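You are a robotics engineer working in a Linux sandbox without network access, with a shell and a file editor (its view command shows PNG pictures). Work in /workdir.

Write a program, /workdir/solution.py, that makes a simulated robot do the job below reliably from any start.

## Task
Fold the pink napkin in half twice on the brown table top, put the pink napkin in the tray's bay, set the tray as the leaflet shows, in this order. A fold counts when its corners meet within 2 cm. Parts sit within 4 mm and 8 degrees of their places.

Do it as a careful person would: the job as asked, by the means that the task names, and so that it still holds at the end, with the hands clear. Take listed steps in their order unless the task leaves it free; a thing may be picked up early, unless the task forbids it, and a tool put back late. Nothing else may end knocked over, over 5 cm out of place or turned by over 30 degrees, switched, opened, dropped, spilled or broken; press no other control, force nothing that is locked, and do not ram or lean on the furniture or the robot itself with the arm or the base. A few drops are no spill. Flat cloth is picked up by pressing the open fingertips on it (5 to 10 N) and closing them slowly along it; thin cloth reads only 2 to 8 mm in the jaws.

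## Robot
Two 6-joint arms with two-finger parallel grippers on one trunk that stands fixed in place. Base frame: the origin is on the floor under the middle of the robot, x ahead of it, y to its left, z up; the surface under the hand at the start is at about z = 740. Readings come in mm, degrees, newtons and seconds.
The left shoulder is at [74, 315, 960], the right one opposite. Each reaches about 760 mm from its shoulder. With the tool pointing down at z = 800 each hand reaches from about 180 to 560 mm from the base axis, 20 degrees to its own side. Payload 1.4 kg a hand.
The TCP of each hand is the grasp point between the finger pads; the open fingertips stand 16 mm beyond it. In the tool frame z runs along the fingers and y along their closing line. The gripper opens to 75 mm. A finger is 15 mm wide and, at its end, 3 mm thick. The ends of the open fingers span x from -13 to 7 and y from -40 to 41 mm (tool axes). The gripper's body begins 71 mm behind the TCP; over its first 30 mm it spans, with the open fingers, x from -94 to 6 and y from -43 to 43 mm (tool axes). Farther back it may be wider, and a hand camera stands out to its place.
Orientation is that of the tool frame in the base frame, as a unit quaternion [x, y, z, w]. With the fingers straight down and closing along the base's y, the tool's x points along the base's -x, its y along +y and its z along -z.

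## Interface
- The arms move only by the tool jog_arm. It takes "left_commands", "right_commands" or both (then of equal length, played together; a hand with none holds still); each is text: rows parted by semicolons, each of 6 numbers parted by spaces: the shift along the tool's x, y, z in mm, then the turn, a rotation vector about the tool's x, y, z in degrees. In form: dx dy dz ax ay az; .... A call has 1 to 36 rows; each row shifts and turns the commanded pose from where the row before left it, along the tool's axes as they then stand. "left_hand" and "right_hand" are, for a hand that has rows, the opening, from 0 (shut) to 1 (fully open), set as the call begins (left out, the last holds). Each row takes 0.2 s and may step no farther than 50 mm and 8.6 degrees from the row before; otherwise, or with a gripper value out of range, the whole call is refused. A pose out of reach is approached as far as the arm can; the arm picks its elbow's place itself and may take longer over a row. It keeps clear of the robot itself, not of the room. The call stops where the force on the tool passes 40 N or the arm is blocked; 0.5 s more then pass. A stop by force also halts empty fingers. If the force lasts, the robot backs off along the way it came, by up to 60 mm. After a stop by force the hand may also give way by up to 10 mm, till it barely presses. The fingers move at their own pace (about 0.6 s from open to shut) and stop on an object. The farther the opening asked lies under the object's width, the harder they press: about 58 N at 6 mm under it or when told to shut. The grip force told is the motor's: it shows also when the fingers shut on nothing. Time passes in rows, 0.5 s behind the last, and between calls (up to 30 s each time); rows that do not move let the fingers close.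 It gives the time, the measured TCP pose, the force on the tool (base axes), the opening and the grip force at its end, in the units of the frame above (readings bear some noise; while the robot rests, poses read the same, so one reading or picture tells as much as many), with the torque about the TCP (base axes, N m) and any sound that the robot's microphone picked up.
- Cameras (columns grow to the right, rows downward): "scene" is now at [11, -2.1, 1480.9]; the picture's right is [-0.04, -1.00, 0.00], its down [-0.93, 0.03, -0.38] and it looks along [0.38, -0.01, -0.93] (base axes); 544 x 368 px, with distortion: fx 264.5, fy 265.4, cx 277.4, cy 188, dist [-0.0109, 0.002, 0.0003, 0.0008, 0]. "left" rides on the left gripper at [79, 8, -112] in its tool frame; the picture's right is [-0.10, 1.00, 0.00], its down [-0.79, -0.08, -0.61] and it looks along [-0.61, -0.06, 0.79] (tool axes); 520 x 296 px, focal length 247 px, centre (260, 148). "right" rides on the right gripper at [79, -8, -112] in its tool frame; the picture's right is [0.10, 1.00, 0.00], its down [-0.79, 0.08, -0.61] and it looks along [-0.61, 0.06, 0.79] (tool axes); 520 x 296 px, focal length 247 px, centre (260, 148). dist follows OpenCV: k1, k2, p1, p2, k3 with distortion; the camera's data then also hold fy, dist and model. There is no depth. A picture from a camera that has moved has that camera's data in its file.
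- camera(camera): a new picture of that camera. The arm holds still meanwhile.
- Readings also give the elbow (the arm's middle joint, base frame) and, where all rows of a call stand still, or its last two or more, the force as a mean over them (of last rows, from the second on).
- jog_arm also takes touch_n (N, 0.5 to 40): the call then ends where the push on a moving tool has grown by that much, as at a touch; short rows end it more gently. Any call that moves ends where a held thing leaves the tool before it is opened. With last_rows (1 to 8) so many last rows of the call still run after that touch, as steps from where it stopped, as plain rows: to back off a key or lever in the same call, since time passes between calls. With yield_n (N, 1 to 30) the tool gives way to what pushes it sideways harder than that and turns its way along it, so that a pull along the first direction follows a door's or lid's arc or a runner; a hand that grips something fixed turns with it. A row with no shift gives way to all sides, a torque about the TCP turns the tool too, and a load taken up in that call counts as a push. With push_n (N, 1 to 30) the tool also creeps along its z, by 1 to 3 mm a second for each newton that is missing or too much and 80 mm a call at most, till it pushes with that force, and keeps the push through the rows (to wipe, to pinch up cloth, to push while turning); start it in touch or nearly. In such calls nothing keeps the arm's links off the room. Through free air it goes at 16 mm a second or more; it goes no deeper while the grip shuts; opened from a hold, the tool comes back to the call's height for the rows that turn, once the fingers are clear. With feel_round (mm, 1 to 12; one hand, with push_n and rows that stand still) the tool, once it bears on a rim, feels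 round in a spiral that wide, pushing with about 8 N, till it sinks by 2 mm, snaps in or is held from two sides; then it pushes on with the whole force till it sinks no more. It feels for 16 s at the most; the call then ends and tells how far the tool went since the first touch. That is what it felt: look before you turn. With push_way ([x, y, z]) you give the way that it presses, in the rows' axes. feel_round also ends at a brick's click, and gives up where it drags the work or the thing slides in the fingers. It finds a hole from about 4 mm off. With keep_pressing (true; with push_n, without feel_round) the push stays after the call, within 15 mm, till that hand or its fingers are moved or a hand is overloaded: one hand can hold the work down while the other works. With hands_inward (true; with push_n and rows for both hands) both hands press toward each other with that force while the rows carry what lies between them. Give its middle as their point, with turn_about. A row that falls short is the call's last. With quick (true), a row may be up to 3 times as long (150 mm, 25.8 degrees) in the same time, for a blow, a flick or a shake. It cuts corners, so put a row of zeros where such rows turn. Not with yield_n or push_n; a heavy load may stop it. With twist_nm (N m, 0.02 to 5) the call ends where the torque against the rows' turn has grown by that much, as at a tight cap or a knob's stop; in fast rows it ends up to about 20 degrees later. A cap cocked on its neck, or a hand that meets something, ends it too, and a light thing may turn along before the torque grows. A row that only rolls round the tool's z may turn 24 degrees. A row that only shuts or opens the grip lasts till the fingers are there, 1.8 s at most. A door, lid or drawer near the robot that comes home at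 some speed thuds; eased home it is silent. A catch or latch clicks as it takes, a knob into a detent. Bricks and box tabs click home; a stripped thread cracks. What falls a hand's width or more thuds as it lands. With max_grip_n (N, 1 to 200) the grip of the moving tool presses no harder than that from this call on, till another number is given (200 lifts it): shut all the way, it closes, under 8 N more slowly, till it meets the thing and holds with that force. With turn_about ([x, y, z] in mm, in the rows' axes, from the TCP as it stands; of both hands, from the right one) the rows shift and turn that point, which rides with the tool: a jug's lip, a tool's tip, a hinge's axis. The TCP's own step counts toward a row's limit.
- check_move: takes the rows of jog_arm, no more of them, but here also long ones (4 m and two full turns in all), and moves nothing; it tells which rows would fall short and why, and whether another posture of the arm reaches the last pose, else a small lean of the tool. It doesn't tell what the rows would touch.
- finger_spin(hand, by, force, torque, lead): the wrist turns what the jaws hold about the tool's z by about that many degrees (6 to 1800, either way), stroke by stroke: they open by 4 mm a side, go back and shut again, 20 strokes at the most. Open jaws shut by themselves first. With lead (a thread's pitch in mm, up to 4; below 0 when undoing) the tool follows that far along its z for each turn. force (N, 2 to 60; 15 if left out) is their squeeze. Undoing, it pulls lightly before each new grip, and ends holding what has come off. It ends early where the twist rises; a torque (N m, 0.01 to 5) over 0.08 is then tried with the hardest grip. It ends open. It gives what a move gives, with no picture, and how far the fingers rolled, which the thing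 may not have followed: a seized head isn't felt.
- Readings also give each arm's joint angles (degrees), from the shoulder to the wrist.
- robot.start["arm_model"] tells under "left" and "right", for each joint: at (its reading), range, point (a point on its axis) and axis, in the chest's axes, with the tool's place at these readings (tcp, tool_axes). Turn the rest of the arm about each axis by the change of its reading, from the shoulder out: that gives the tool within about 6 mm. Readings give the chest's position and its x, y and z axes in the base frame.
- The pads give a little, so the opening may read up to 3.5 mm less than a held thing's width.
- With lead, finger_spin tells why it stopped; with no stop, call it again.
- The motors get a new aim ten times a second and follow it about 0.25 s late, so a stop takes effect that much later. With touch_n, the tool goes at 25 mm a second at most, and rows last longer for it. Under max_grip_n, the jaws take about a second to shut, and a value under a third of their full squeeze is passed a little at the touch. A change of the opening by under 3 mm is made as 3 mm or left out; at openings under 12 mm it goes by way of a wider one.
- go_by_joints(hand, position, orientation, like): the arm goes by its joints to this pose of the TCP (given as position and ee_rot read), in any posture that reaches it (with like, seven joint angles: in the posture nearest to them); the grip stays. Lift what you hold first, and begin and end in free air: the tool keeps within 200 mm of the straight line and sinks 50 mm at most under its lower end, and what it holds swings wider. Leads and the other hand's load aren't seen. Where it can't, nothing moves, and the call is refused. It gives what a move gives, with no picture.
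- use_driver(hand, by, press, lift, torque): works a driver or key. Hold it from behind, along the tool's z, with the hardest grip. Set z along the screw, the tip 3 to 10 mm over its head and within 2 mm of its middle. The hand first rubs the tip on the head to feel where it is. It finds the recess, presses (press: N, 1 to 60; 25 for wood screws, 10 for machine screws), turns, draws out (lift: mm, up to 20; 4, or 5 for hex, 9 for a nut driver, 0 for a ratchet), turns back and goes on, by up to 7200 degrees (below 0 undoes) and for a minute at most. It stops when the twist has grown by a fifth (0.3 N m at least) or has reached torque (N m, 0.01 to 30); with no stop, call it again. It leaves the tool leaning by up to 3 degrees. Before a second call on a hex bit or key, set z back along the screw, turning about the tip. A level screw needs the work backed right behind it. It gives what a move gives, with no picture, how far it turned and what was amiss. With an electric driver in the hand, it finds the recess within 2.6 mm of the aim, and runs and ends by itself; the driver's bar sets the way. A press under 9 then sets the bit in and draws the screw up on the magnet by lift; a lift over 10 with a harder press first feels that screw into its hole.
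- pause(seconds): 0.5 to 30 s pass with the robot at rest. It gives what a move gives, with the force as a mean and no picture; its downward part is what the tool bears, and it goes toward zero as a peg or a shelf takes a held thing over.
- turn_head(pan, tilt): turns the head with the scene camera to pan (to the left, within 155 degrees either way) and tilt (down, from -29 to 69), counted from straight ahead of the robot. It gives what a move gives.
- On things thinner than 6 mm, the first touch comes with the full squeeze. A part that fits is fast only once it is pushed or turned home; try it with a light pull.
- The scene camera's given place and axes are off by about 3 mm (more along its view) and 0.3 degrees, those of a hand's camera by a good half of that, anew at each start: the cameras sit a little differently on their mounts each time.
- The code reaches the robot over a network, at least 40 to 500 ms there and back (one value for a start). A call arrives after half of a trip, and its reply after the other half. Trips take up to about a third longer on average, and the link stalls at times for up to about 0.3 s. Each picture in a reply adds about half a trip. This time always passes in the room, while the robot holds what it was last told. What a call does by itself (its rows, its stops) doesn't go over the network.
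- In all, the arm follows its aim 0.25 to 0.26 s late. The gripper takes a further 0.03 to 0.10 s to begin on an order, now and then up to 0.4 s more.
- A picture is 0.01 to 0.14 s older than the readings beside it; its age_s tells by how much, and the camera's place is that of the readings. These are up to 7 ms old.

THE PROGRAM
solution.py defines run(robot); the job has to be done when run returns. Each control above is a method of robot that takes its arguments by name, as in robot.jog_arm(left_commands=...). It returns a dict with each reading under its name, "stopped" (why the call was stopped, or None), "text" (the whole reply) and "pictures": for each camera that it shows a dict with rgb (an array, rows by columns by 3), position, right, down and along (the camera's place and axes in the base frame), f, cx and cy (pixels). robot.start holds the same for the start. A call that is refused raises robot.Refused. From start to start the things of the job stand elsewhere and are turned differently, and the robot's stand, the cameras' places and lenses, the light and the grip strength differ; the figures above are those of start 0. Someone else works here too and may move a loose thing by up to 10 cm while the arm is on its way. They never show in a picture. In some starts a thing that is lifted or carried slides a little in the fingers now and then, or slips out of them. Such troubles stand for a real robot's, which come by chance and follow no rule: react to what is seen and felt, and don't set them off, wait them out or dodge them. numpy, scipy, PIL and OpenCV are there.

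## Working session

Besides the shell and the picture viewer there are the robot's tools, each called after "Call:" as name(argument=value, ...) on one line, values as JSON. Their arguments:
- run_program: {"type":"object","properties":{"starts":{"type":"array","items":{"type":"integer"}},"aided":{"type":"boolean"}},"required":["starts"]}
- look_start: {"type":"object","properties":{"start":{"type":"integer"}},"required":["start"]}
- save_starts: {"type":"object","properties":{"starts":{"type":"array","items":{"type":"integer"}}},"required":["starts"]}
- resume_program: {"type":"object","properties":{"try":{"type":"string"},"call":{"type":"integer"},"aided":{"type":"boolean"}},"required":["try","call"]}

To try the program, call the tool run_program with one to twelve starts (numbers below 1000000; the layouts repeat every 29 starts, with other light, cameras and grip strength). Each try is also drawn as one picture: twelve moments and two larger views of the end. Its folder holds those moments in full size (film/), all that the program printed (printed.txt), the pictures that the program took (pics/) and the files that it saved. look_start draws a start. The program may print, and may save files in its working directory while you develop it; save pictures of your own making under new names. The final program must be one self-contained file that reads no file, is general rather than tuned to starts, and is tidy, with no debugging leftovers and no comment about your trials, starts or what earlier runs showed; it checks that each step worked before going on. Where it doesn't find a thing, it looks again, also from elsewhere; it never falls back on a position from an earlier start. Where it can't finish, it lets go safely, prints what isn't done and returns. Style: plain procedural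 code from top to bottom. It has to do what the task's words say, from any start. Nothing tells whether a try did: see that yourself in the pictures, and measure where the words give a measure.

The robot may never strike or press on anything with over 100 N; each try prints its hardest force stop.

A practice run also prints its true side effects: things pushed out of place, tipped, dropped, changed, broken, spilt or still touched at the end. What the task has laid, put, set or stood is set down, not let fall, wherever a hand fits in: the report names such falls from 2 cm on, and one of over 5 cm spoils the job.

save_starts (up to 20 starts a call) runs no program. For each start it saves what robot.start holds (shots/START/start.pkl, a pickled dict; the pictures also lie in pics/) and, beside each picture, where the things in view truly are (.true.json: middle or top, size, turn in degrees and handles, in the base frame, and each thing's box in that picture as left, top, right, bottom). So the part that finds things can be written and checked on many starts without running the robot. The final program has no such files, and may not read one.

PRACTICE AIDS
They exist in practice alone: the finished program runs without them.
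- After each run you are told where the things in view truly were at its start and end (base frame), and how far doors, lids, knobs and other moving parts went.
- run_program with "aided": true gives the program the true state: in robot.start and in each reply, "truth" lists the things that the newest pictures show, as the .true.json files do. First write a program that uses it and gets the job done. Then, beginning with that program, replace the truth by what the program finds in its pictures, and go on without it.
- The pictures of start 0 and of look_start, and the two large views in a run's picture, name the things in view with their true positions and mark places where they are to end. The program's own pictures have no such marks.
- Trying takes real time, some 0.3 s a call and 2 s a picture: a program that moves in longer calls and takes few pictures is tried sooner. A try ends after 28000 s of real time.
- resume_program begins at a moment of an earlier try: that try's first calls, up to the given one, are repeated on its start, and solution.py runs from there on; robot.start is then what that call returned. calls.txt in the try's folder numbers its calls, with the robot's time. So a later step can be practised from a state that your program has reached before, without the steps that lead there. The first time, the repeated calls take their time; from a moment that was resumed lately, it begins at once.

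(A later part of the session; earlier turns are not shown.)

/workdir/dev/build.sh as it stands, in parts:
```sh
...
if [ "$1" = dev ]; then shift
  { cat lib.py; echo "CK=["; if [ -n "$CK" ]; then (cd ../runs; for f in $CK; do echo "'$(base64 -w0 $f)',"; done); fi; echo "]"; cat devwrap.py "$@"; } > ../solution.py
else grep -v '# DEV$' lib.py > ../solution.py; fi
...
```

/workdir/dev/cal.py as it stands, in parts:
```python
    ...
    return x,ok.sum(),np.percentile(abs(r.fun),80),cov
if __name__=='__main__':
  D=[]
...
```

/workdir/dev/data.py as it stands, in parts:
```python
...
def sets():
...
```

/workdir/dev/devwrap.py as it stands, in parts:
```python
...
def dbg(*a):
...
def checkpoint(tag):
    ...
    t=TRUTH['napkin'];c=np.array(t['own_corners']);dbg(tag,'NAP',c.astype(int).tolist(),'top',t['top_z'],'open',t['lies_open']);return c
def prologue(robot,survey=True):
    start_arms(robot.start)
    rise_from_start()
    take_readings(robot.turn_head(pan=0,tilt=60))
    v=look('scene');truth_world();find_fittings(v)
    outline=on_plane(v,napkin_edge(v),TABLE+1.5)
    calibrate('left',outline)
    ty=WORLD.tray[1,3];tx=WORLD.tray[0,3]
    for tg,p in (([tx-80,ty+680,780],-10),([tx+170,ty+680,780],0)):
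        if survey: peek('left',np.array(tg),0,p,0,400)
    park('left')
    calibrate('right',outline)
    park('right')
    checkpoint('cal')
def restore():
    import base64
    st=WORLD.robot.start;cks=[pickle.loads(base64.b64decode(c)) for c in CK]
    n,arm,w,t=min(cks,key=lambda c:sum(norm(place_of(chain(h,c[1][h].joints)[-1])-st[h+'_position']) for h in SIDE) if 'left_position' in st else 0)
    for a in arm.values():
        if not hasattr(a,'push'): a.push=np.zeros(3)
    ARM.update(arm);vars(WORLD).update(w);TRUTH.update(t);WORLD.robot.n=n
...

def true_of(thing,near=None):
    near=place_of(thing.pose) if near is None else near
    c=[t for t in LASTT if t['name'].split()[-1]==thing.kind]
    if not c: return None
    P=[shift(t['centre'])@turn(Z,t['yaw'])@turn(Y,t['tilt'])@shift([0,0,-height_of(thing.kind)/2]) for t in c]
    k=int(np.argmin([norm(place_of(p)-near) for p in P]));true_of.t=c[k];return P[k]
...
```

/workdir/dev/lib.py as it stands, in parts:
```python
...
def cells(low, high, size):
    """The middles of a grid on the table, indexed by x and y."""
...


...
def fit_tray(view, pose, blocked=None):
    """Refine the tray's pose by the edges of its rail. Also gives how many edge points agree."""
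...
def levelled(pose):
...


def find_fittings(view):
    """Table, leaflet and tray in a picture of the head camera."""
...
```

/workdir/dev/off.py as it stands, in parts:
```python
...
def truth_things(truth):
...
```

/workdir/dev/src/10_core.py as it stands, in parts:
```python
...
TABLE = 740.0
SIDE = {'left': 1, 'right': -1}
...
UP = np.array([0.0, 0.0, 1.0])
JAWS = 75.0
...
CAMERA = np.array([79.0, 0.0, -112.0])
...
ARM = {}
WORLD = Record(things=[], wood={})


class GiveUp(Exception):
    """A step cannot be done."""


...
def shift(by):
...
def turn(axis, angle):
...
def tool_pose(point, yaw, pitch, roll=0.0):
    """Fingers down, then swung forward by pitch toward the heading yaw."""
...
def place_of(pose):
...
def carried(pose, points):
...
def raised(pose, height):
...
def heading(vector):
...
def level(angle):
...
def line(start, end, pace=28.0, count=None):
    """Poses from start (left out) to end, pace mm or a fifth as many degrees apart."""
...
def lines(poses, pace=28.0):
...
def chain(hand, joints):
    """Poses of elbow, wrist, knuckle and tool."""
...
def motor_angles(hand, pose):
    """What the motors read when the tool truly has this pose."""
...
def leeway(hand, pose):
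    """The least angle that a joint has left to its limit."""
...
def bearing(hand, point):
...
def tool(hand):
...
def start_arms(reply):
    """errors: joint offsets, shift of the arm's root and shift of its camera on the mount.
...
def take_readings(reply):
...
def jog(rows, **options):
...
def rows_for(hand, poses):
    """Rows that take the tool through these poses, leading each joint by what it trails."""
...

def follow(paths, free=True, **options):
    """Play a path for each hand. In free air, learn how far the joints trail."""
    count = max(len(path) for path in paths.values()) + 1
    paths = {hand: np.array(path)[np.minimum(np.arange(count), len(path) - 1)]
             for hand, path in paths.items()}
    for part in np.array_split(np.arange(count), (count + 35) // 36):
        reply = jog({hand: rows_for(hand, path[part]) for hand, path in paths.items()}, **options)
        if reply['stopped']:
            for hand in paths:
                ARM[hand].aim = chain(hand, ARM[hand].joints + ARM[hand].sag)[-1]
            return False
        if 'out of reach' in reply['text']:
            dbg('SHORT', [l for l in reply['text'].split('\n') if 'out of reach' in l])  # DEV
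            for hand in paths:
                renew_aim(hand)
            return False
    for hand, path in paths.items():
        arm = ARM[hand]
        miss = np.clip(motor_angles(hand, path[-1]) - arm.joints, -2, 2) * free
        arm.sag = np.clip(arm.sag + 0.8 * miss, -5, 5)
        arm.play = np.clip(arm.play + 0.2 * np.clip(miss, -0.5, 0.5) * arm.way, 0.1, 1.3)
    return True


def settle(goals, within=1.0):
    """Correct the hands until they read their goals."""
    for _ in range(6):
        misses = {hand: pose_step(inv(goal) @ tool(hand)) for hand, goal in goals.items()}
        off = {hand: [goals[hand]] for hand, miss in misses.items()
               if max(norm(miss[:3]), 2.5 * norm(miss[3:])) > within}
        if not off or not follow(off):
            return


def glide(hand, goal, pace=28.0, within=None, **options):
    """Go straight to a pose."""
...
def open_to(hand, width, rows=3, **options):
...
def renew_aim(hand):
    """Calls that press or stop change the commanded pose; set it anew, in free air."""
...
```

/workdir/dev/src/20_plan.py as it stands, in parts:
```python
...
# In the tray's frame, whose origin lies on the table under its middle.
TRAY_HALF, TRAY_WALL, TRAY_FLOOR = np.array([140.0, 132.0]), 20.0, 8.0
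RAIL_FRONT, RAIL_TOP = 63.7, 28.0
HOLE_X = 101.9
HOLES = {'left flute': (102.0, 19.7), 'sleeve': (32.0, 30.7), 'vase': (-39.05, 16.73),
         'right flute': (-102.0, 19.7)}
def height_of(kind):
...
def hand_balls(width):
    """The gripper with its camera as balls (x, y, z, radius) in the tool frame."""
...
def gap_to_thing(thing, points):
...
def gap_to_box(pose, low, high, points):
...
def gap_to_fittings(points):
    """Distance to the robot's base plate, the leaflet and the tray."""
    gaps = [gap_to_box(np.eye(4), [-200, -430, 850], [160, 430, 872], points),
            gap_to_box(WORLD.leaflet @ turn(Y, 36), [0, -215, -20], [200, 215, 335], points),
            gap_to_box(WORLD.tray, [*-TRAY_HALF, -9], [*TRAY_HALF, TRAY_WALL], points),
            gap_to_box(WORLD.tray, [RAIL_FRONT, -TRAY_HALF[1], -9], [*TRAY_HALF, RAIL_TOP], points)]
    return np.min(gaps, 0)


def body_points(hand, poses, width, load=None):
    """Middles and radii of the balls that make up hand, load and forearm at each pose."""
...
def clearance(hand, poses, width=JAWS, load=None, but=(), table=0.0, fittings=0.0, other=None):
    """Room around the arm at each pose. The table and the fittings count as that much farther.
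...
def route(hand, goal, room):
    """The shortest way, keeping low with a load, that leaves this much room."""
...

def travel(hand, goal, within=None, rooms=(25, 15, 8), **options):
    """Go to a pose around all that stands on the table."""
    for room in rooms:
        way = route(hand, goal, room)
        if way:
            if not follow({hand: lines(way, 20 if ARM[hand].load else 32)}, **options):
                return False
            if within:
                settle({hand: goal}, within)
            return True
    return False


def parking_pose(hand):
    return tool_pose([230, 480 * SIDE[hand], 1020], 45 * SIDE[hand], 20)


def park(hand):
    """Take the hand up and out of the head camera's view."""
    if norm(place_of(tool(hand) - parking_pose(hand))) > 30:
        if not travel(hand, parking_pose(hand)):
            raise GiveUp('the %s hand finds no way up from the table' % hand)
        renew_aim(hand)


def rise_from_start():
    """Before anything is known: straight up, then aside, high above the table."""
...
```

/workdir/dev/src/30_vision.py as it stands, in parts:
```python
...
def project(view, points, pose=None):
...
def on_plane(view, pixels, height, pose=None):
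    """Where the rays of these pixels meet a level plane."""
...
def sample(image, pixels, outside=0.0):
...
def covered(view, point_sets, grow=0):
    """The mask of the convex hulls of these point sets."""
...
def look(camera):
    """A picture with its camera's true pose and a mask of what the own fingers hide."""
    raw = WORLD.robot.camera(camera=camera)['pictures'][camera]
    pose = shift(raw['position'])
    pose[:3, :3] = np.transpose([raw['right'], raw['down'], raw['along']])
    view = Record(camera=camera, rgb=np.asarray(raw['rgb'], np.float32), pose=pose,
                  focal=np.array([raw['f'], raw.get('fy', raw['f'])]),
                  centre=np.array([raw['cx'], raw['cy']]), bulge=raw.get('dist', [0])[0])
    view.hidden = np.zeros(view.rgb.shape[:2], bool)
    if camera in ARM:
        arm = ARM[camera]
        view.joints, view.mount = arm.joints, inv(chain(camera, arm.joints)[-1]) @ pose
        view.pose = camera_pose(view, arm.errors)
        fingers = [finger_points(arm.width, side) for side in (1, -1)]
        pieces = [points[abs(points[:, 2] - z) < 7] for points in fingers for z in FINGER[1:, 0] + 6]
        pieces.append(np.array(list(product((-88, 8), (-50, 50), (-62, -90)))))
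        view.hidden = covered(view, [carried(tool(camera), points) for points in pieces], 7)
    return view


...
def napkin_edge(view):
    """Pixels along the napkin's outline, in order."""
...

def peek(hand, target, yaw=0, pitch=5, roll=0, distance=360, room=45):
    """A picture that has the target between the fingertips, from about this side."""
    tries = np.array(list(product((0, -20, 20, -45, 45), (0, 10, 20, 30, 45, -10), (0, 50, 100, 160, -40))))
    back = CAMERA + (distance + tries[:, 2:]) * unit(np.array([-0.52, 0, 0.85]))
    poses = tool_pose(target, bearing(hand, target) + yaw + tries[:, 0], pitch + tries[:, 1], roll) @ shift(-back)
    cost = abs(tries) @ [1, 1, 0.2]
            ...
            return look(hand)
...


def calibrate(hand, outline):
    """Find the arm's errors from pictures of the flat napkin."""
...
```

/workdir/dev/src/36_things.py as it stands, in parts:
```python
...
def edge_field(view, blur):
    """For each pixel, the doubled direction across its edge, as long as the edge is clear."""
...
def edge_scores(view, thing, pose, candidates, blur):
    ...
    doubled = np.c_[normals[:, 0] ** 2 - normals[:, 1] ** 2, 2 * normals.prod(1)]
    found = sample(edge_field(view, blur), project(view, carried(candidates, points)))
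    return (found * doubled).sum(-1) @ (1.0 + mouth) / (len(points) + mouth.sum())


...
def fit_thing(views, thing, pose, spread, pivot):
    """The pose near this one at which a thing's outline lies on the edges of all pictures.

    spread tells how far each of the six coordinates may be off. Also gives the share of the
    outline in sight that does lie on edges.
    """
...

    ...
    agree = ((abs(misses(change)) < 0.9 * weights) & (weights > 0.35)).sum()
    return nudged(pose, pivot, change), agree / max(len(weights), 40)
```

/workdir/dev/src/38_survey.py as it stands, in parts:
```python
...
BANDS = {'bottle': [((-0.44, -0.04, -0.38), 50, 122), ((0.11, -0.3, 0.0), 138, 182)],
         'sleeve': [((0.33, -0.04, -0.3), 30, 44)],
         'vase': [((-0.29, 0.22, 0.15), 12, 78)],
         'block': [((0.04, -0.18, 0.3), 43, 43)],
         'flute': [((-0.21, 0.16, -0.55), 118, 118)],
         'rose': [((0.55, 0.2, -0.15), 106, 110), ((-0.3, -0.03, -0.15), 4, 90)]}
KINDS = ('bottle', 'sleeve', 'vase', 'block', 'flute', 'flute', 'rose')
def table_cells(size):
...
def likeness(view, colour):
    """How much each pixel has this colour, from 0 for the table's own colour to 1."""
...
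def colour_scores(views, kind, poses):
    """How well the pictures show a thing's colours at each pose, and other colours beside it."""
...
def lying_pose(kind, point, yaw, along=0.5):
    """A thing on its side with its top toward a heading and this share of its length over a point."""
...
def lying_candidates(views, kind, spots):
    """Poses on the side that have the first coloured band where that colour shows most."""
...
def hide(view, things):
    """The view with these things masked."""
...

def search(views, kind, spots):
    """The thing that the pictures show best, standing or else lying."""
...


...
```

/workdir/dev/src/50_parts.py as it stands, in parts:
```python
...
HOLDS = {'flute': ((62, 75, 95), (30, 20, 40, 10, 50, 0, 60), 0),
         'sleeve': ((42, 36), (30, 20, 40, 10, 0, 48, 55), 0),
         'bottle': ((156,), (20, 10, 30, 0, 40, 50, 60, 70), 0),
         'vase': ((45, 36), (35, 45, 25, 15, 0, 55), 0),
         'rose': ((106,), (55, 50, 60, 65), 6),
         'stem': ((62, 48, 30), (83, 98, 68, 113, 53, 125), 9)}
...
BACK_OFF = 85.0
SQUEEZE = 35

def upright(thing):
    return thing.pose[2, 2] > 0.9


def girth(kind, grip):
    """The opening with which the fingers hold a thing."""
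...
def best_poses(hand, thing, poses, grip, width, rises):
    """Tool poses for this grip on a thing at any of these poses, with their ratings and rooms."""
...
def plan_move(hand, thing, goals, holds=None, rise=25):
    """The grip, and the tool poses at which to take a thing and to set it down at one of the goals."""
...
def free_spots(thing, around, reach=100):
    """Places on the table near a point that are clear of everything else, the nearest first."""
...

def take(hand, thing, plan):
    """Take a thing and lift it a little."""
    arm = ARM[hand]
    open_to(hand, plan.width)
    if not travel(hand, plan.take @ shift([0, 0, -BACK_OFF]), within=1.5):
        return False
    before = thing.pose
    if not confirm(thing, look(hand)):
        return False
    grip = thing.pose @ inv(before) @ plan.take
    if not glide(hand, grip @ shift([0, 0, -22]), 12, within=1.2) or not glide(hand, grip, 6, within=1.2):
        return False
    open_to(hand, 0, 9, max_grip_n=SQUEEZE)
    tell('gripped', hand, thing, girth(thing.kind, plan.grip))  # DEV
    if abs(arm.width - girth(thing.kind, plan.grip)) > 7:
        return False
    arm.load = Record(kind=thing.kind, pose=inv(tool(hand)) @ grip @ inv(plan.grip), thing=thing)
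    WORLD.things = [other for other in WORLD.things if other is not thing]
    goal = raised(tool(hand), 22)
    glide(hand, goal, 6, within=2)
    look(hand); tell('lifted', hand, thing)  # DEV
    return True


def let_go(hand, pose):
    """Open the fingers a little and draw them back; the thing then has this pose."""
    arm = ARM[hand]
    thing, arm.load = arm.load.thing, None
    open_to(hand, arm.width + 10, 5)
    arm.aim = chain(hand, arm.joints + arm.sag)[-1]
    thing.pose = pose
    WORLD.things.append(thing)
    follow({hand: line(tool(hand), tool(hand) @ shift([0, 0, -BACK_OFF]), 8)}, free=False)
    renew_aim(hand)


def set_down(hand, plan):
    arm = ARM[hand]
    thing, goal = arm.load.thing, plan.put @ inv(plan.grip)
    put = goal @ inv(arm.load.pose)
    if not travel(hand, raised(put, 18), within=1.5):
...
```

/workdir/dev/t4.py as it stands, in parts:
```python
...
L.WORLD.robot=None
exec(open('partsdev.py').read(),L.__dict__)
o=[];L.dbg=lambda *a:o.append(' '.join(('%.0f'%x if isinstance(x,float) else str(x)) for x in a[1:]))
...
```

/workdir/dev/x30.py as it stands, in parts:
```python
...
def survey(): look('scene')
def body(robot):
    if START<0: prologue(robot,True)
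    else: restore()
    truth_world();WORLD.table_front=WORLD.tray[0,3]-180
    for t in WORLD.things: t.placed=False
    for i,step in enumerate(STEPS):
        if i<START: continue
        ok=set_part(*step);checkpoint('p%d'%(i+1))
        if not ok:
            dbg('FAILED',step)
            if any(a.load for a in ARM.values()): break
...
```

```bash
cd /workdir/dev; python3 - <<'E'
s=open('src/10_core.py').read()
s=s.replace('''class GiveUp(Exception):
    """A step cannot be done."""''','''class Mishap(Exception):
    """A step has gone wrong."""''')
a=s.index('def follow(');b=s.index('def settle(')
s=s[:a]+'''def follow(paths, free=True, learn=True, **options):
    """Play a path for each hand. In free air, learn how far the joints trail."""
    count = max(len(path) for path in paths.values()) + 1
    paths = {hand: np.array(path)[np.minimum(np.arange(count), len(path) - 1)]
             for hand, path in paths.items()}
    for part in np.array_split(np.arange(count), (count + 35) // 36):
        reply = jog({hand: rows_for(hand, path[part]) for hand, path in paths.items()}, **options)
        short = 'out of reach' in reply['text']
        for hand in paths:
            arm = ARM[hand]
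            if reply['stopped']:
                arm.aim = chain(hand, arm.joints)[-1]
            elif short:
                dbg('SHORT', [l for l in reply['text'].split('\\n') if 'out of reach' in l])  # DEV
                renew_aim(hand)
        for arm in ARM.values():
            if arm.load and not holds_load(arm):
                raise Mishap('the %s has slipped out' % arm.load.kind)
        if reply['stopped'] and (free or 'left the tool' in reply['stopped']):
            raise Mishap(reply['stopped'])
        if reply['stopped'] or short:
            return False
    for hand, path in paths.items():
        arm = ARM[hand]
        miss = np.clip(motor_angles(hand, path[-1]) - arm.joints, -2, 2) * (free and learn)
        arm.sag = np.clip(arm.sag + 0.8 * miss, -5, 5)
        arm.play = np.clip(arm.play + 0.2 * np.clip(miss, -0.5, 0.5) * arm.way, 0.1, 1.3)
    return True


def holds_load(arm):
    return arm.width > max(1.5, 0.4 * arm.load.width)


'''+s[b:]
s=s.replace('''    for _ in range(6):
        misses = {hand''','''    for _ in range(4):
        misses = {hand''')
open('src/10_core.py','w').write(s)
for f in ('src/20_plan.py','src/40_napkin.py'):
    s=open(f).read().replace('GiveUp','Mishap');open(f,'w').write(s)
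s=open('src/20_plan.py').read()
a=s.index('def travel(');b=s.index('def parking_pose')
s=s[:a]+'''def travel(hand, goal, within=None, rooms=(25, 15, 8), **options):
    """Go to a pose around all that stands on the table, if there is a way."""
    for room in rooms:
        way = route(hand, goal, room)
        if way:
            follow({hand: lines(way, 18 if ARM[hand].load else 32)}, **options)
            if within:
                settle({hand: goal}, within)
            return True
    return False


def reach_for(hand, goal, within=2.0, **options):
    if not travel(hand, goal, within, **options):
        raise Mishap('the %s hand finds no way' % hand)


'''+s[b:]
s=s.replace('''        if not travel(hand, parking_pose(hand)):
            raise Mishap('the %s hand finds no way up from the table' % hand)
''','''        reach_for(hand, parking_pose(hand), None, rooms=(25, 15, 8, 0, -8))
''')
s=s.replace("[*TRAY_HALF, TRAY_WALL], points)","[*TRAY_HALF, WORLD.bay_top], points)").replace("TRAY_HALF, TRAY_WALL, TRAY_FLOOR = np.array([140.0, 132.0]), 20.0, 8.0","TRAY_HALF, TRAY_FLOOR = np.array([140.0, 132.0]), 8.0")
s=s.replace("gap_to_box(WORLD.tray, [*-TRAY_HALF, -9], [*TRAY_HALF, WORLD.bay_top], points)","gap_to_box(WORLD.tray, [*-TRAY_HALF, -9], [RAIL_FRONT, TRAY_HALF[1], WORLD.bay_top], points)")
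open('src/20_plan.py','w').write(s)
s=open('src/10_core.py').read().replace("WORLD = Record(things=[], wood={})","WORLD = Record(things=[], wood={}, bay_top=20.0)");open('src/10_core.py','w').write(s)

s=open('src/30_vision.py').read()
a=s.index('def peek(');b=s.index('def calibrate(')
s=s[:a]+'''def peek(hand, target, yaw=0, pitch=5, roll=0, distance=360, room=45, slant=31):
    """A picture from about this side that has the target at a slant to the fingers."""
    tries = np.array(list(product((0, -20, 20, -45, 45), (0, 10, 20, 30, 45, -10), (0, 50, 100, 160, -40))))
    back = CAMERA + (distance + tries[:, 2:]) * turn(Y, -slant)[:3, 2]
    poses = tool_pose(target, bearing(hand, target) + yaw + tries[:, 0], pitch + tries[:, 1], roll) @ shift(-back)
    cost = abs(tries) @ [1, 1, 0.2]
    usable = (clearance(hand, poses) > room) & (leeway(hand, poses) > 7)
    for pose in poses[usable][cost[usable].argsort()][:3]:
        if travel(hand, pose, rooms=(room, 0.7 * room), **{hand + '_hand': 1.0}):
            return look(hand)
    return None


'''+s[b:]
s=s.replace('''        view.hidden = covered(view, [carried(tool(camera), points) for points in pieces], 7)
''','''        view.hidden = covered(view, [carried(tool(camera), points) for points in pieces], 5)
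    for hand in set(SIDE) - {camera}:
        points, radii = body_points(hand, tool(hand), ARM[hand].width)
        depths = carried(inv(view.pose), points)[:, 2]
        mask = view.hidden.astype(np.uint8)
        for pixel, radius, depth in zip(project(view, points), radii + 7, depths):
            if depth > 40:
                cv2.circle(mask, tuple(int(v) for v in pixel), int(radius * view.focal[0] / depth), 1, -1)
        view.hidden = mask > 0
''')
open('src/30_vision.py','w').write(s)

s=open('src/36_things.py').read()
s=s.replace('''    found = sample(edge_field(view, blur), project(view, carried(candidates, points)))
    return (found * doubled).sum(-1) @ (1.0 + mouth) / (len(points) + mouth.sum())
''','''    pixels = project(view, carried(candidates, points))
    scores = (sample(edge_field(view, blur), pixels) * doubled).sum(-1)
    if thing.kind != 'flute':
        own = np.max([likeness(view, colour) for colour, _, _ in BANDS[thing.kind]], 0) * ~view.hidden
        scores += (sample(own, pixels - 2 * normals) - sample(own, pixels + 2 * normals)) * ~mouth
    return scores @ (1.0 + mouth) / (len(points) + mouth.sum())
''')
s=s.replace('''    spread tells how far each of the six coordinates may be off. Also gives the share of the
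    outline in sight that does lie on edges.''','''    spread tells how far each of the six coordinates may be off. Also gives the share of the
    outline in sight that does lie on edges, which is nan where too little is in sight.''')
s=s.replace("agree / max(len(weights), 40)","agree / len(weights) if len(weights) > 25 else np.nan")
open('src/36_things.py','w').write(s)

s=open('src/38_survey.py').read()
s=s.replace("'block': [((0.04, -0.18, 0.3), 43, 43)]","'block': [((0.04, -0.18, 0.25), 25, 43)]")
a=s.index('def search(')
s=s[:a]+'''def middle_of(thing):
    return place_of(thing.pose @ shift([0, 0, height_of(thing.kind) / 2]))


def upright(thing):
    return thing.pose[2, 2] > 0.9


def refit(views, thing, off=7):
    """Fit a thing that rests on the table. Gives how well its outline agrees."""
    spread = [off, off, 2, 0.5, 0.5, 0.5 if upright(thing) else 5]
    pose, agree = fit_thing(views, thing, thing.pose, spread, middle_of(thing))
    if agree > 0.3:
        thing.pose = pose
    return agree


def search(views, kind, spots):
    """The thing that the pictures show best, standing or else lying."""
    found = []
    for lying in (True,) if kind == 'rose' else (False,):
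        poses = lying_candidates(views, kind, spots) if lying else shift(spots)
        scores = colour_scores(views, kind, poses)
        thing = Record(kind=kind, pose=poses[scores.argmax()], score=scores.max(), seat=None, agree=0)
        if kind != 'block':
            thing.agree = np.nan_to_num(refit(views, thing))
        found.append(thing)
    return max(found, key=lambda thing: thing.score + thing.agree)


def find_things(views):
    """Find all that is not yet in the tray, the clearest things first. Gives whether all were seen."""
    WORLD.things = [thing for thing in WORLD.things if thing.seat is not None]
    kinds, views = list(KINDS), [hide(view, WORLD.things) for view in views]
    for thing in WORLD.things:
        kinds.remove(thing.kind)
    for kind in kinds:
        spots = table_cells(4)
        gaps = [gap_to_fittings(spots + 10 * UP)] + [gap_to_thing(thing, spots + 10 * UP) for thing in WORLD.things]
        thing = search(views, kind, spots[np.min(gaps, 0) > -8 * (kind == 'rose') + 4])
        if thing.score > (0.2 if kind == 'rose' else 0.4):
            WORLD.things.append(thing)
            views = [hide(view, [thing]) for view in views]
    return len(WORLD.things) == len(KINDS)


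def showing(view, thing):
    """How well a picture shows a thing at or just beside its place."""
    return colour_scores([view], thing.kind, shift(cells((-8, -8), (8, 8), 4).reshape(-1, 3) - TABLE * UP) @ thing.pose).max()


def move_tray(pose):
    WORLD.tray = pose
    for thing in WORLD.things:
        if thing.seat is not None:
            thing.pose = pose @ thing.seat


def survey(anew=False):
    """Look whether all stands where it was, and if not, find it from several sides."""
    for hand in SIDE:
        park(hand)
    scene = look('scene')
    tray, agree = fit_tray(scene, WORLD.tray, hide(scene, WORLD.things).hidden)
    if agree > 70:
        move_tray(levelled(tray))
    else:
        find_fittings(scene)
        move_tray(WORLD.tray)
    loose = [thing for thing in WORLD.things if thing.seat is None]
    dbg('survey', agree, *['%s %.2f/%.2f' % (t.kind[:2], showing(scene, t), getattr(t, 'shown', 0)) for t in loose if showing(scene, t) < getattr(t, 'shown', 0) - 0.1])  # DEV
    if anew or len(WORLD.things) < len(KINDS) or any(showing(scene, thing) < 0.5 * thing.shown - 0.05 for thing in loose):
        find_things([scene])
        views = [scene]
        for sides in (((-60, 680, 0, -10), (190, 660, 0, 0), (20, 330, 0, 0)), ((60, 640, 50, 20), (60, 560, -50, 20))):
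            for x, y, yaw, pitch in sides:
                view = peek('left', place_of(WORLD.tray) + [x, y, 30], yaw, pitch, distance=400, slant=24)
                views += [view] * (view is not None)
            if find_things(views):
                break
        park('left')
        tell_things()  # DEV
    for thing in WORLD.things:
        thing.shown = showing(scene, thing)
'''
open('src/38_survey.py','w').write(s)

s=open('src/50_parts.py').read()
s=s.replace('''def upright(thing):
    return thing.pose[2, 2] > 0.9


''','')
a=s.index('def take(')
s=s[:a]+'''def take(hand, thing, plan):
    """Look at a thing from close by, take it and lift it a little."""
    arm, before = ARM[hand], thing.pose
    reach_for(hand, plan.take @ shift([0, 0, -BACK_OFF]), 3, **{hand + '_hand': plan.width / JAWS})
    agree = refit([look(hand)], thing)
    dbg('confirm %.2f' % agree, place_of(thing.pose - before))  # DEV
    if agree < 0.35:
        raise Mishap('the %s is not where it was' % thing.kind)
    grip = thing.pose @ inv(before) @ plan.take
    grip = raised(grip, max(0, TABLE + 1 - carried(grip, hand_balls(plan.width)[:, :3])[:, 2].min()))
    glide(hand, grip @ shift([0, 0, -24]), 12, within=2)
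    glide(hand, grip, 5, free=upright(thing))
    open_to(hand, 0, 9, max_grip_n=SQUEEZE)
    width = girth(thing.kind, plan.grip)
    tell('gripped', hand, thing, width)  # DEV
    if not max(2, width - 9) < arm.width < width + 6:
        raise Mishap('the fingers have missed the %s' % thing.kind)
    held = inv(tool(hand)) @ thing.pose @ inv(before) @ plan.take @ inv(plan.grip)
    held[1, 3] -= place_of(held @ shift([0, 0, plan.grip[2, 3]]))[1]
    arm.load = Record(kind=thing.kind, pose=held, thing=thing, width=arm.width)
    WORLD.things = [other for other in WORLD.things if other is not thing]
    lifted = raised(tool(hand), 18)
    glide(hand, lifted, 5)
    settle({hand: lifted}, 4)


def fit_load(hand, views, off=1.0):
    """See how the load sits in the hand."""
    load = ARM[hand].load
    spread = off * np.array([2.5, 2.5, 3.5, 2, 2, 2])
    pose, agree = fit_thing(views, load, tool(hand) @ load.pose, spread, place_of(tool(hand)))
    dbg('  load %.2f' % agree, place_of(pose - tool(hand) @ load.pose), 'tilt', np.degrees(np.arcsin(pose[:2, 2])))  # DEV
    if agree > 0.3:
        load.pose = inv(tool(hand)) @ pose
    return agree > 0.3


def let_go(hand):
    """Open the fingers a little and draw them back."""
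    arm = ARM[hand]
    if arm.load:
        WORLD.things.append(arm.load.thing)
    arm.load = None
    open_to(hand, arm.width + 10, 5)
    follow({hand: line(tool(hand), tool(hand) @ shift([0, 0, -BACK_OFF]), 8)}, free=False)
    renew_aim(hand)


def set_down(hand, goal):
    load = ARM[hand].load
    reach_for(hand, raised(goal, 16) @ inv(load.pose), 3)
    fit_load(hand, [look(hand)])
    tell('over spot', hand, load.thing)  # DEV
    glide(hand, raised(goal, -3) @ inv(load.pose), 3.5, free=False)
    load.thing.pose, load.thing.shown = goal, 0
    let_go(hand)
    if refit([look(hand)], load.thing) < 0.35:
        raise Mishap('the %s has not stayed where it was put' % load.kind)


def relay_point():
    return np.array([max(WORLD.table_front + 120, 400), WORLD.tray[1, 3] + 270])


def hand_over(thing):
    """The left hand puts a thing where the right one can take it."""
    if thing.kind == 'rose':
        grip = tool_pose([0, 0, 106], 0, 55) @ shift([0, 0, -6])
        goals = np.array([lying_pose('rose', spot, yaw) for yaw in range(0, 360, 30)
                          for spot in free_spots(thing, relay_point() - [30, 20])[:12:2]])
        rated = np.array([best_poses('right', thing, pose[None], grip, 58, [25])[1].max(initial=0) for pose in goals])
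        plan = plan_move('left', thing, goals[np.argsort(-rated)[:min(14, (rated > 10).sum())]], HOLDS['stem'])
    else:
        plan = plan_move('left', thing, shift(free_spots(thing, relay_point())[:3]))
    show_plan('left', thing, plan)  # DEV
    if plan is None:
        raise Mishap('no hand can take the %s' % thing.kind)
    take('left', thing, plan)
    set_down('left', plan.put @ inv(plan.grip))


# ---------------------------------------------------------------- setting the tray

# The leaflet's steps: the thing, its hole, and how high over the hole's floor it rests and enters.
STEPS = [Record(kind=kind, hole=hole, rest=rest, rim=rim) for kind, hole, rest, rim in (
    ('sleeve', 'sleeve', 0, 20), ('bottle', 'sleeve', 4, 44), ('vase', 'vase', 0, 20),
    ('rose', 'vase', 4, 84), ('flute', 'left flute', 0, 20), ('flute', 'right flute', 0, 20))]


def seat_pose(step, height):
    return WORLD.tray @ shift([HOLE_X, HOLES[step.hole][0], TRAY_FLOOR + height])


def find_mouth(view, step, mouth):
    """Where a picture shows the mouth that the right hand's load is to enter."""
    load = Record(kind=step.kind, pose=tool('right') @ ARM['right'].load.pose)
    if step.kind == 'rose':
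        vase = next(thing for thing in WORLD.things if thing.kind == 'vase')
        pose, agree = fit_thing([hide(view, [load])], vase, shift(mouth - 84 * UP), [5, 5, 3, 1, 1, 1], mouth)
        dbg('  vase', view.camera, '%.2f' % agree, place_of(pose @ shift(84 * UP)) - mouth)  # DEV
        return place_of(pose @ shift(84 * UP)) if agree > 0.3 else None
    seat = inv(WORLD.tray) @ seat_pose(step, step.rim)
    tray = shift(mouth - place_of(WORLD.tray @ seat)) @ WORLD.tray
    tray, agree = fit_tray(view, tray, hide(view, WORLD.things + [load]).hidden)
    dbg('  tray', view.camera, agree, place_of(tray @ seat) - mouth)  # DEV
    return place_of(tray @ seat) if agree > 50 else None


def sight(step, mouth, watched):
    """Measure the load against the mouth, with the left hand's camera too if that watches."""
    views = [look('right')]
    if watched:
        views.append(look('left'))
        seen = find_mouth(views[1], step, mouth)
        if seen is None:
            views.pop()
        else:
            views[1].pose = shift(mouth - seen) @ views[1].pose
    else:
        seen = find_mouth(views[0], step, mouth)
        mouth = mouth if seen is None else seen
    fit_load('right', views)
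    return mouth


def foot():
    return place_of(tool('right') @ ARM['right'].load.pose)


def run_up(goal, lead):
    """The joints stick, so come down on a pose from above, again and again until it is met.

    lead is how far the command has to lie beside the goal; gives what it has become.
    """
    for _ in range(6):
        aim = shift(lead) @ goal @ inv(ARM['right'].load.pose)
        follow({'right': [*line(tool('right'), raised(aim, 16), 8), *line(raised(aim, 16), aim, 3.5)]}, free=False)
        miss = foot() - place_of(goal)
        dbg('  run up', miss)  # DEV
        lead = lead - miss * np.where(abs(miss) > 2, 0.85, 0.5)
        if norm(miss[:2]) < 0.9 and abs(miss[2]) < 3:
            return lead + miss * 0.5
    return lead


def insert(step, spin):
    """Put the right hand's load into its place, turned by spin."""
    arm, watched = ARM['right'], step.kind in ('bottle', 'rose')
    hover = seat_pose(step, step.rim + 16) @ spin
    back = -level(heading((hover @ inv(arm.load.pose))[:3, 2]))
    mouth = place_of(seat_pose(step, step.rim))
    if watched:
        reach_for('right', shift(90 * back) @ hover @ inv(arm.load.pose), 4)
        seen = find_mouth(look('right'), step, mouth)
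        mouth = mouth if seen is None else seen
    reach_for('right', shift(mouth + 16 * UP) @ spin @ inv(arm.load.pose), 3)
    if watched:
        peek('left', mouth + 10 * UP, 0, 30, distance=270, room=35, slant=22)
    mouth, lead = sight(step, mouth, watched), np.zeros(3)
    for aside in (0, 0, 0, 1, 1j, -1, -1j, 2, -2):
        for _ in range(3):
            goal = shift(mouth + [1.3 * aside.real, 1.3 * aside.imag, 5]) @ spin
            lead = run_up(goal, lead)
            mouth = sight(step, mouth, watched)
            miss = (foot() - mouth - [1.3 * aside.real, 1.3 * aside.imag, 0])
            tell('hover %s' % miss, 'right', arm.load.thing, step)  # DEV
            if norm(miss[:2]) < (2 if step.kind == 'rose' else 1.2):
                break
        glide('right', shift(lead - 15 * UP) @ goal @ inv(arm.load.pose), 3, free=False)
        depth = mouth[2] - foot()[2]
        look('right'); tell('down %.1f' % depth, 'right', arm.load.thing, step)  # DEV
        if depth > 4.5:
            break
    else:
        raise Mishap('the %s does not go in' % step.kind)
    home = shift(lead - (step.rim - step.rest + 6) * UP) @ goal
    glide('right', home @ inv(arm.load.pose), 5, free=False)
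    look('right'); tell('home %.1f' % (mouth[2] - foot()[2]), 'right', arm.load.thing, step)  # DEV
    thing = arm.load.thing
    thing.pose = seat_pose(step, step.rest)
    thing.seat = inv(WORLD.tray) @ thing.pose
    let_go('right')
    look('right'); tell('free', 'right', thing, step)  # DEV


def set_part(step):
    for _ in range(3):
        survey()
        loose = [thing for thing in WORLD.things if thing.kind == step.kind and thing.seat is None]
        if not loose:
            raise Mishap('the %s is not to be seen' % step.kind)
        thing = min(loose, key=lambda thing: thing.pose[1, 3])
        if thing.pose[1, 3] < relay_point()[1] + 120:
            plan = plan_move('right', thing, seat_pose(step, step.rest)[None], rise=step.rim + 14)
            show_plan('right', thing, plan)  # DEV
            if plan and plan.rooms[0] > 7:
                take('right', thing, plan)
                return insert(step, turn(Z, heading((plan.put @ inv(plan.grip))[:3, 0])))
        hand_over(thing)
    raise Mishap('the right hand cannot take the %s' % step.kind)


def free_hands():
    """After a mishap: set down what is still held, and take both hands up."""
    for hand, arm in ARM.items():
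        arm.push = np.zeros(3)
        if arm.load and holds_load(arm):
            thing = arm.load.thing
            thing.pose = tool(hand) @ arm.load.pose
            glide(hand, raised(tool(hand), 30), 8)
            spot = free_spots(thing, relay_point())[0]
            turned = turn(Z, heading(thing.pose[:3, 0]) + bearing(hand, spot) - bearing(hand, place_of(thing.pose)))
            set_down(hand, shift(spot) @ turned)
        elif arm.load or tool(hand)[2, 3] < TABLE + 200:
            if arm.load:
                arm.load.thing.pose = shift(place_of(tool(hand) @ arm.load.pose) * [1, 1, 0] + TABLE * UP)
            let_go(hand)


def persist(action, *arguments):
    """Do a step, and try it again after a mishap."""
    for attempt in range(5):
        try:
            if attempt:
                free_hands()
                survey(anew=True)
            return action(*arguments)
        except Mishap as mishap:
            print('Trying again: %s.' % mishap)
            dbg('MISHAP', mishap)  # DEV
    raise Mishap('giving up')
'''
open('src/50_parts.py','w').write(s)

s=open('devwrap.py').read()
a=s.index('\ndef true_of');s=s[:a]
open('partsdev.py','w').write('''
def true_c(kind,near):
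    c=[t for t in LASTT if t['name'].split()[-1]==kind]
    return min(c,key=lambda t:norm(np.subtract(t['centre'],near))) if c else None
def tell(tag,hand,thing,ref=None):
    arm=ARM[hand];est=tool(hand)@arm.load.pose if arm.load else thing.pose
    if tag=='gripped': return dbg(tag,arm.width,'of',ref)
    mid=place_of(est@shift([0,0,height_of(thing.kind)/2]));t=true_c(thing.kind,mid)
    if t is None: return dbg(tag)
    c=np.array(t['centre'])
    if ref is None: return dbg(tag,'true-est',(c-mid).round().astype(int),'tilt',t['tilt'])
    T=TRUTH['tray'];h=place_of(shift([*T['centre'][:2],TABLE])@turn(Z,T['yaw']+90)@shift([HOLE_X,HOLES[ref.hole][0],8+(ref.rest if tag[:4] in('home','free') else ref.rim)]))
    dbg(tag,'TRUE',(c-h-height_of(thing.kind)/2*UP).round().astype(int),'tilt',t['tilt'])
def tell_things():
    o=[]
    for t in WORLD.things:
        if t.seat is None:
            c=middle_of(t);d=min([norm((np.array(u['centre'])-c)[:2]) for k,u in TRUTH.items() if k.rstrip('2')==t.kind],default=-1)
            o.append('%s%s %d/%d %s'%(t.kind[:2],'' if upright(t) else '_',100*t.score,100*t.agree,('%d'%d if d<9 else '!!%d'%d)))
    dbg(len(WORLD.things),' | '.join(o))
def show_plan(hand,thing,p):
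    dbg('plan',hand,thing.kind,*(() if p is None else ('h%d p%d w%d'%(p.grip[2,3],round(np.degrees(np.arccos(-p.grip[2,2]))),p.width),place_of(p.take)[:2].astype(int),int(heading(p.take[:3,1])-90),'to',place_of(p.put)[:2].astype(int),int(heading(p.put[:3,1])-90),np.array(p.rooms).astype(int))))
''')
a=s.index('def prologue');b=s.index('def restore')
s=s[:a]+'''def prologue(robot):
    start_arms(robot.start)
    rise_from_start()
    take_readings(robot.turn_head(pan=0,tilt=60))
    v=look('scene');find_fittings(v);find_things([v])
    WORLD.table_front=WORLD.tray[0,3]-180
    outline=on_plane(v,napkin_edge(v),TABLE+1.5)
    calibrate('left',outline)
    for t in WORLD.things: t.shown=0
    survey(True)
    calibrate('right',outline)
    park('right')
    checkpoint('cal')
'''+s[b:]
open('devwrap.py','w').write(s+open('partsdev.py').read())
open('x30.py','w').write('''def body(robot):
    if START<0: prologue(robot)
    else: restore()
    for i,step in enumerate(STEPS):
        if i<START: continue
        try: persist(set_part,step)
        except Mishap: dbg('FAILED',step.kind);free_hands()
        checkpoint('p%d'%(i+1))
    park('right');park('left');look('scene')
''')
E
./build.sh; cat > t9.py <<'E'
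from data import *
def report(T):
    o=[]
    for t in WORLD.things:
        c=middle_of(t);d=min([norm((u.c-c)[:2]) for u in T if u.kind==t.kind],default=-1)
        o.append('%s %.2f %.2f %s'%(t.kind[:2],t.score,t.agree,('%2d'%d if d<9 else '!!%d'%d)))
    return ' | '.join(o)
if __name__=='__main__':
  for r,V,th in sets():
    T=truth_things(th);L.dbg=lambda *a:0;find_fittings(V[0]);t0=time.time();WORLD.things=[]
    find_things(V[:1]);a=report(T)
    if len(V)>8: find_things([V[0]]+V[-2:]);print(r,report(T),'%.1f'%(time.time()-t0))
    else: print(r,'scene',a)
E
R="012 013 014 062" python3 t9.py
```

```text
012_start19 bo 0.56 0.50  5 | sl 0.68 0.55  5 | va 0.78 0.49  4 | bl 0.71 0.00 !!11 | fl 0.86 0.41  3 | fl 0.60 0.44 !!10 | ro 0.45 0.39  8 13.3
012_start4 bo 0.60 0.46  7 | sl 0.78 0.38  2 | va 0.72 0.51  5 | bl 0.80 0.00  5 | fl 0.86 0.40  5 | fl 0.75 0.47  4 | ro 0.55 0.57 !!13 10.4
013_start18 bo 0.57 0.54  8 | sl 0.74 0.36  5 | va 0.71 0.62  6 | bl 0.73 0.00  7 | fl 0.80 0.87  6 | fl 0.66 0.54  4 | ro 0.37 0.47  4 10.2
013_start20 bo 0.53 0.67  4 | sl 0.68 0.64  3 | va 0.71 0.81  2 | bl 0.67 0.00  2 | fl 0.78 0.67  4 | fl 0.77 0.74  3 | ro 0.61 0.49  0 10.4
013_start21 bo 0.61 0.47  3 | sl 0.55 0.39  3 | va 0.77 0.80  4 | bl 0.76 0.00 !!13 | fl 0.80 0.45  4 | fl 0.76 0.67  4 | ro 0.56 0.59  6 11.2
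013_start24 bo 0.57 0.52  5 | sl 0.63 0.57  3 | va 0.78 0.79  3 | bl 0.70 0.00  4 | fl 0.77 0.56  4 | fl 0.74 0.82  2 | ro 0.59 0.63  3 10.4
014_start11 bo 0.59 0.54  5 | sl 0.71 0.58  4 | va 0.78 0.76  7 | bl 0.76 0.00  2 | fl 0.75 0.57  4 | fl 0.69 0.61  6 | ro 0.63 0.46  4 9.9
014_start2 bo 0.61 0.55  3 | sl 0.64 0.45  5 | va 0.71 0.63  3 | bl 0.77 0.00 !!10 | fl 0.85 0.79  2 | fl 0.75 0.48  5 | ro 0.57 0.55  5 10.6
014_start23 bo 0.52 0.72  3 | sl 0.67 0.52  4 | va 0.60 0.81  3 | bl 0.77 0.00  2 | fl 0.78 0.52  2 | fl 0.74 0.71  5 | ro 0.52 0.64  3 9.7
014_start48 bo 0.49 0.49  6 | sl 0.65 0.50  6 | va 0.77 0.54  8 | bl 0.71 0.00 !!13 | fl 0.76 0.69  7 | fl 0.65 0.59  4 | ro 0.40 0.53 !!9 9.6
062_start17 scene bo 0.54 0.66  1 | sl 0.65 0.50  4 | va 0.70 0.64  4 | bl 0.58 0.00  5 | fl 0.57 0.63  2 | fl 0.50 0.58  2 | ro 0.41 0.47  2
062_start26 scene bo 0.56 0.62  1 | sl 0.72 0.46  4 | va 0.63 0.69  5 | bl 0.67 0.00  6 | fl 0.76 0.80  2 | fl 0.68 0.56  1 | ro 0.43 0.70  3
```

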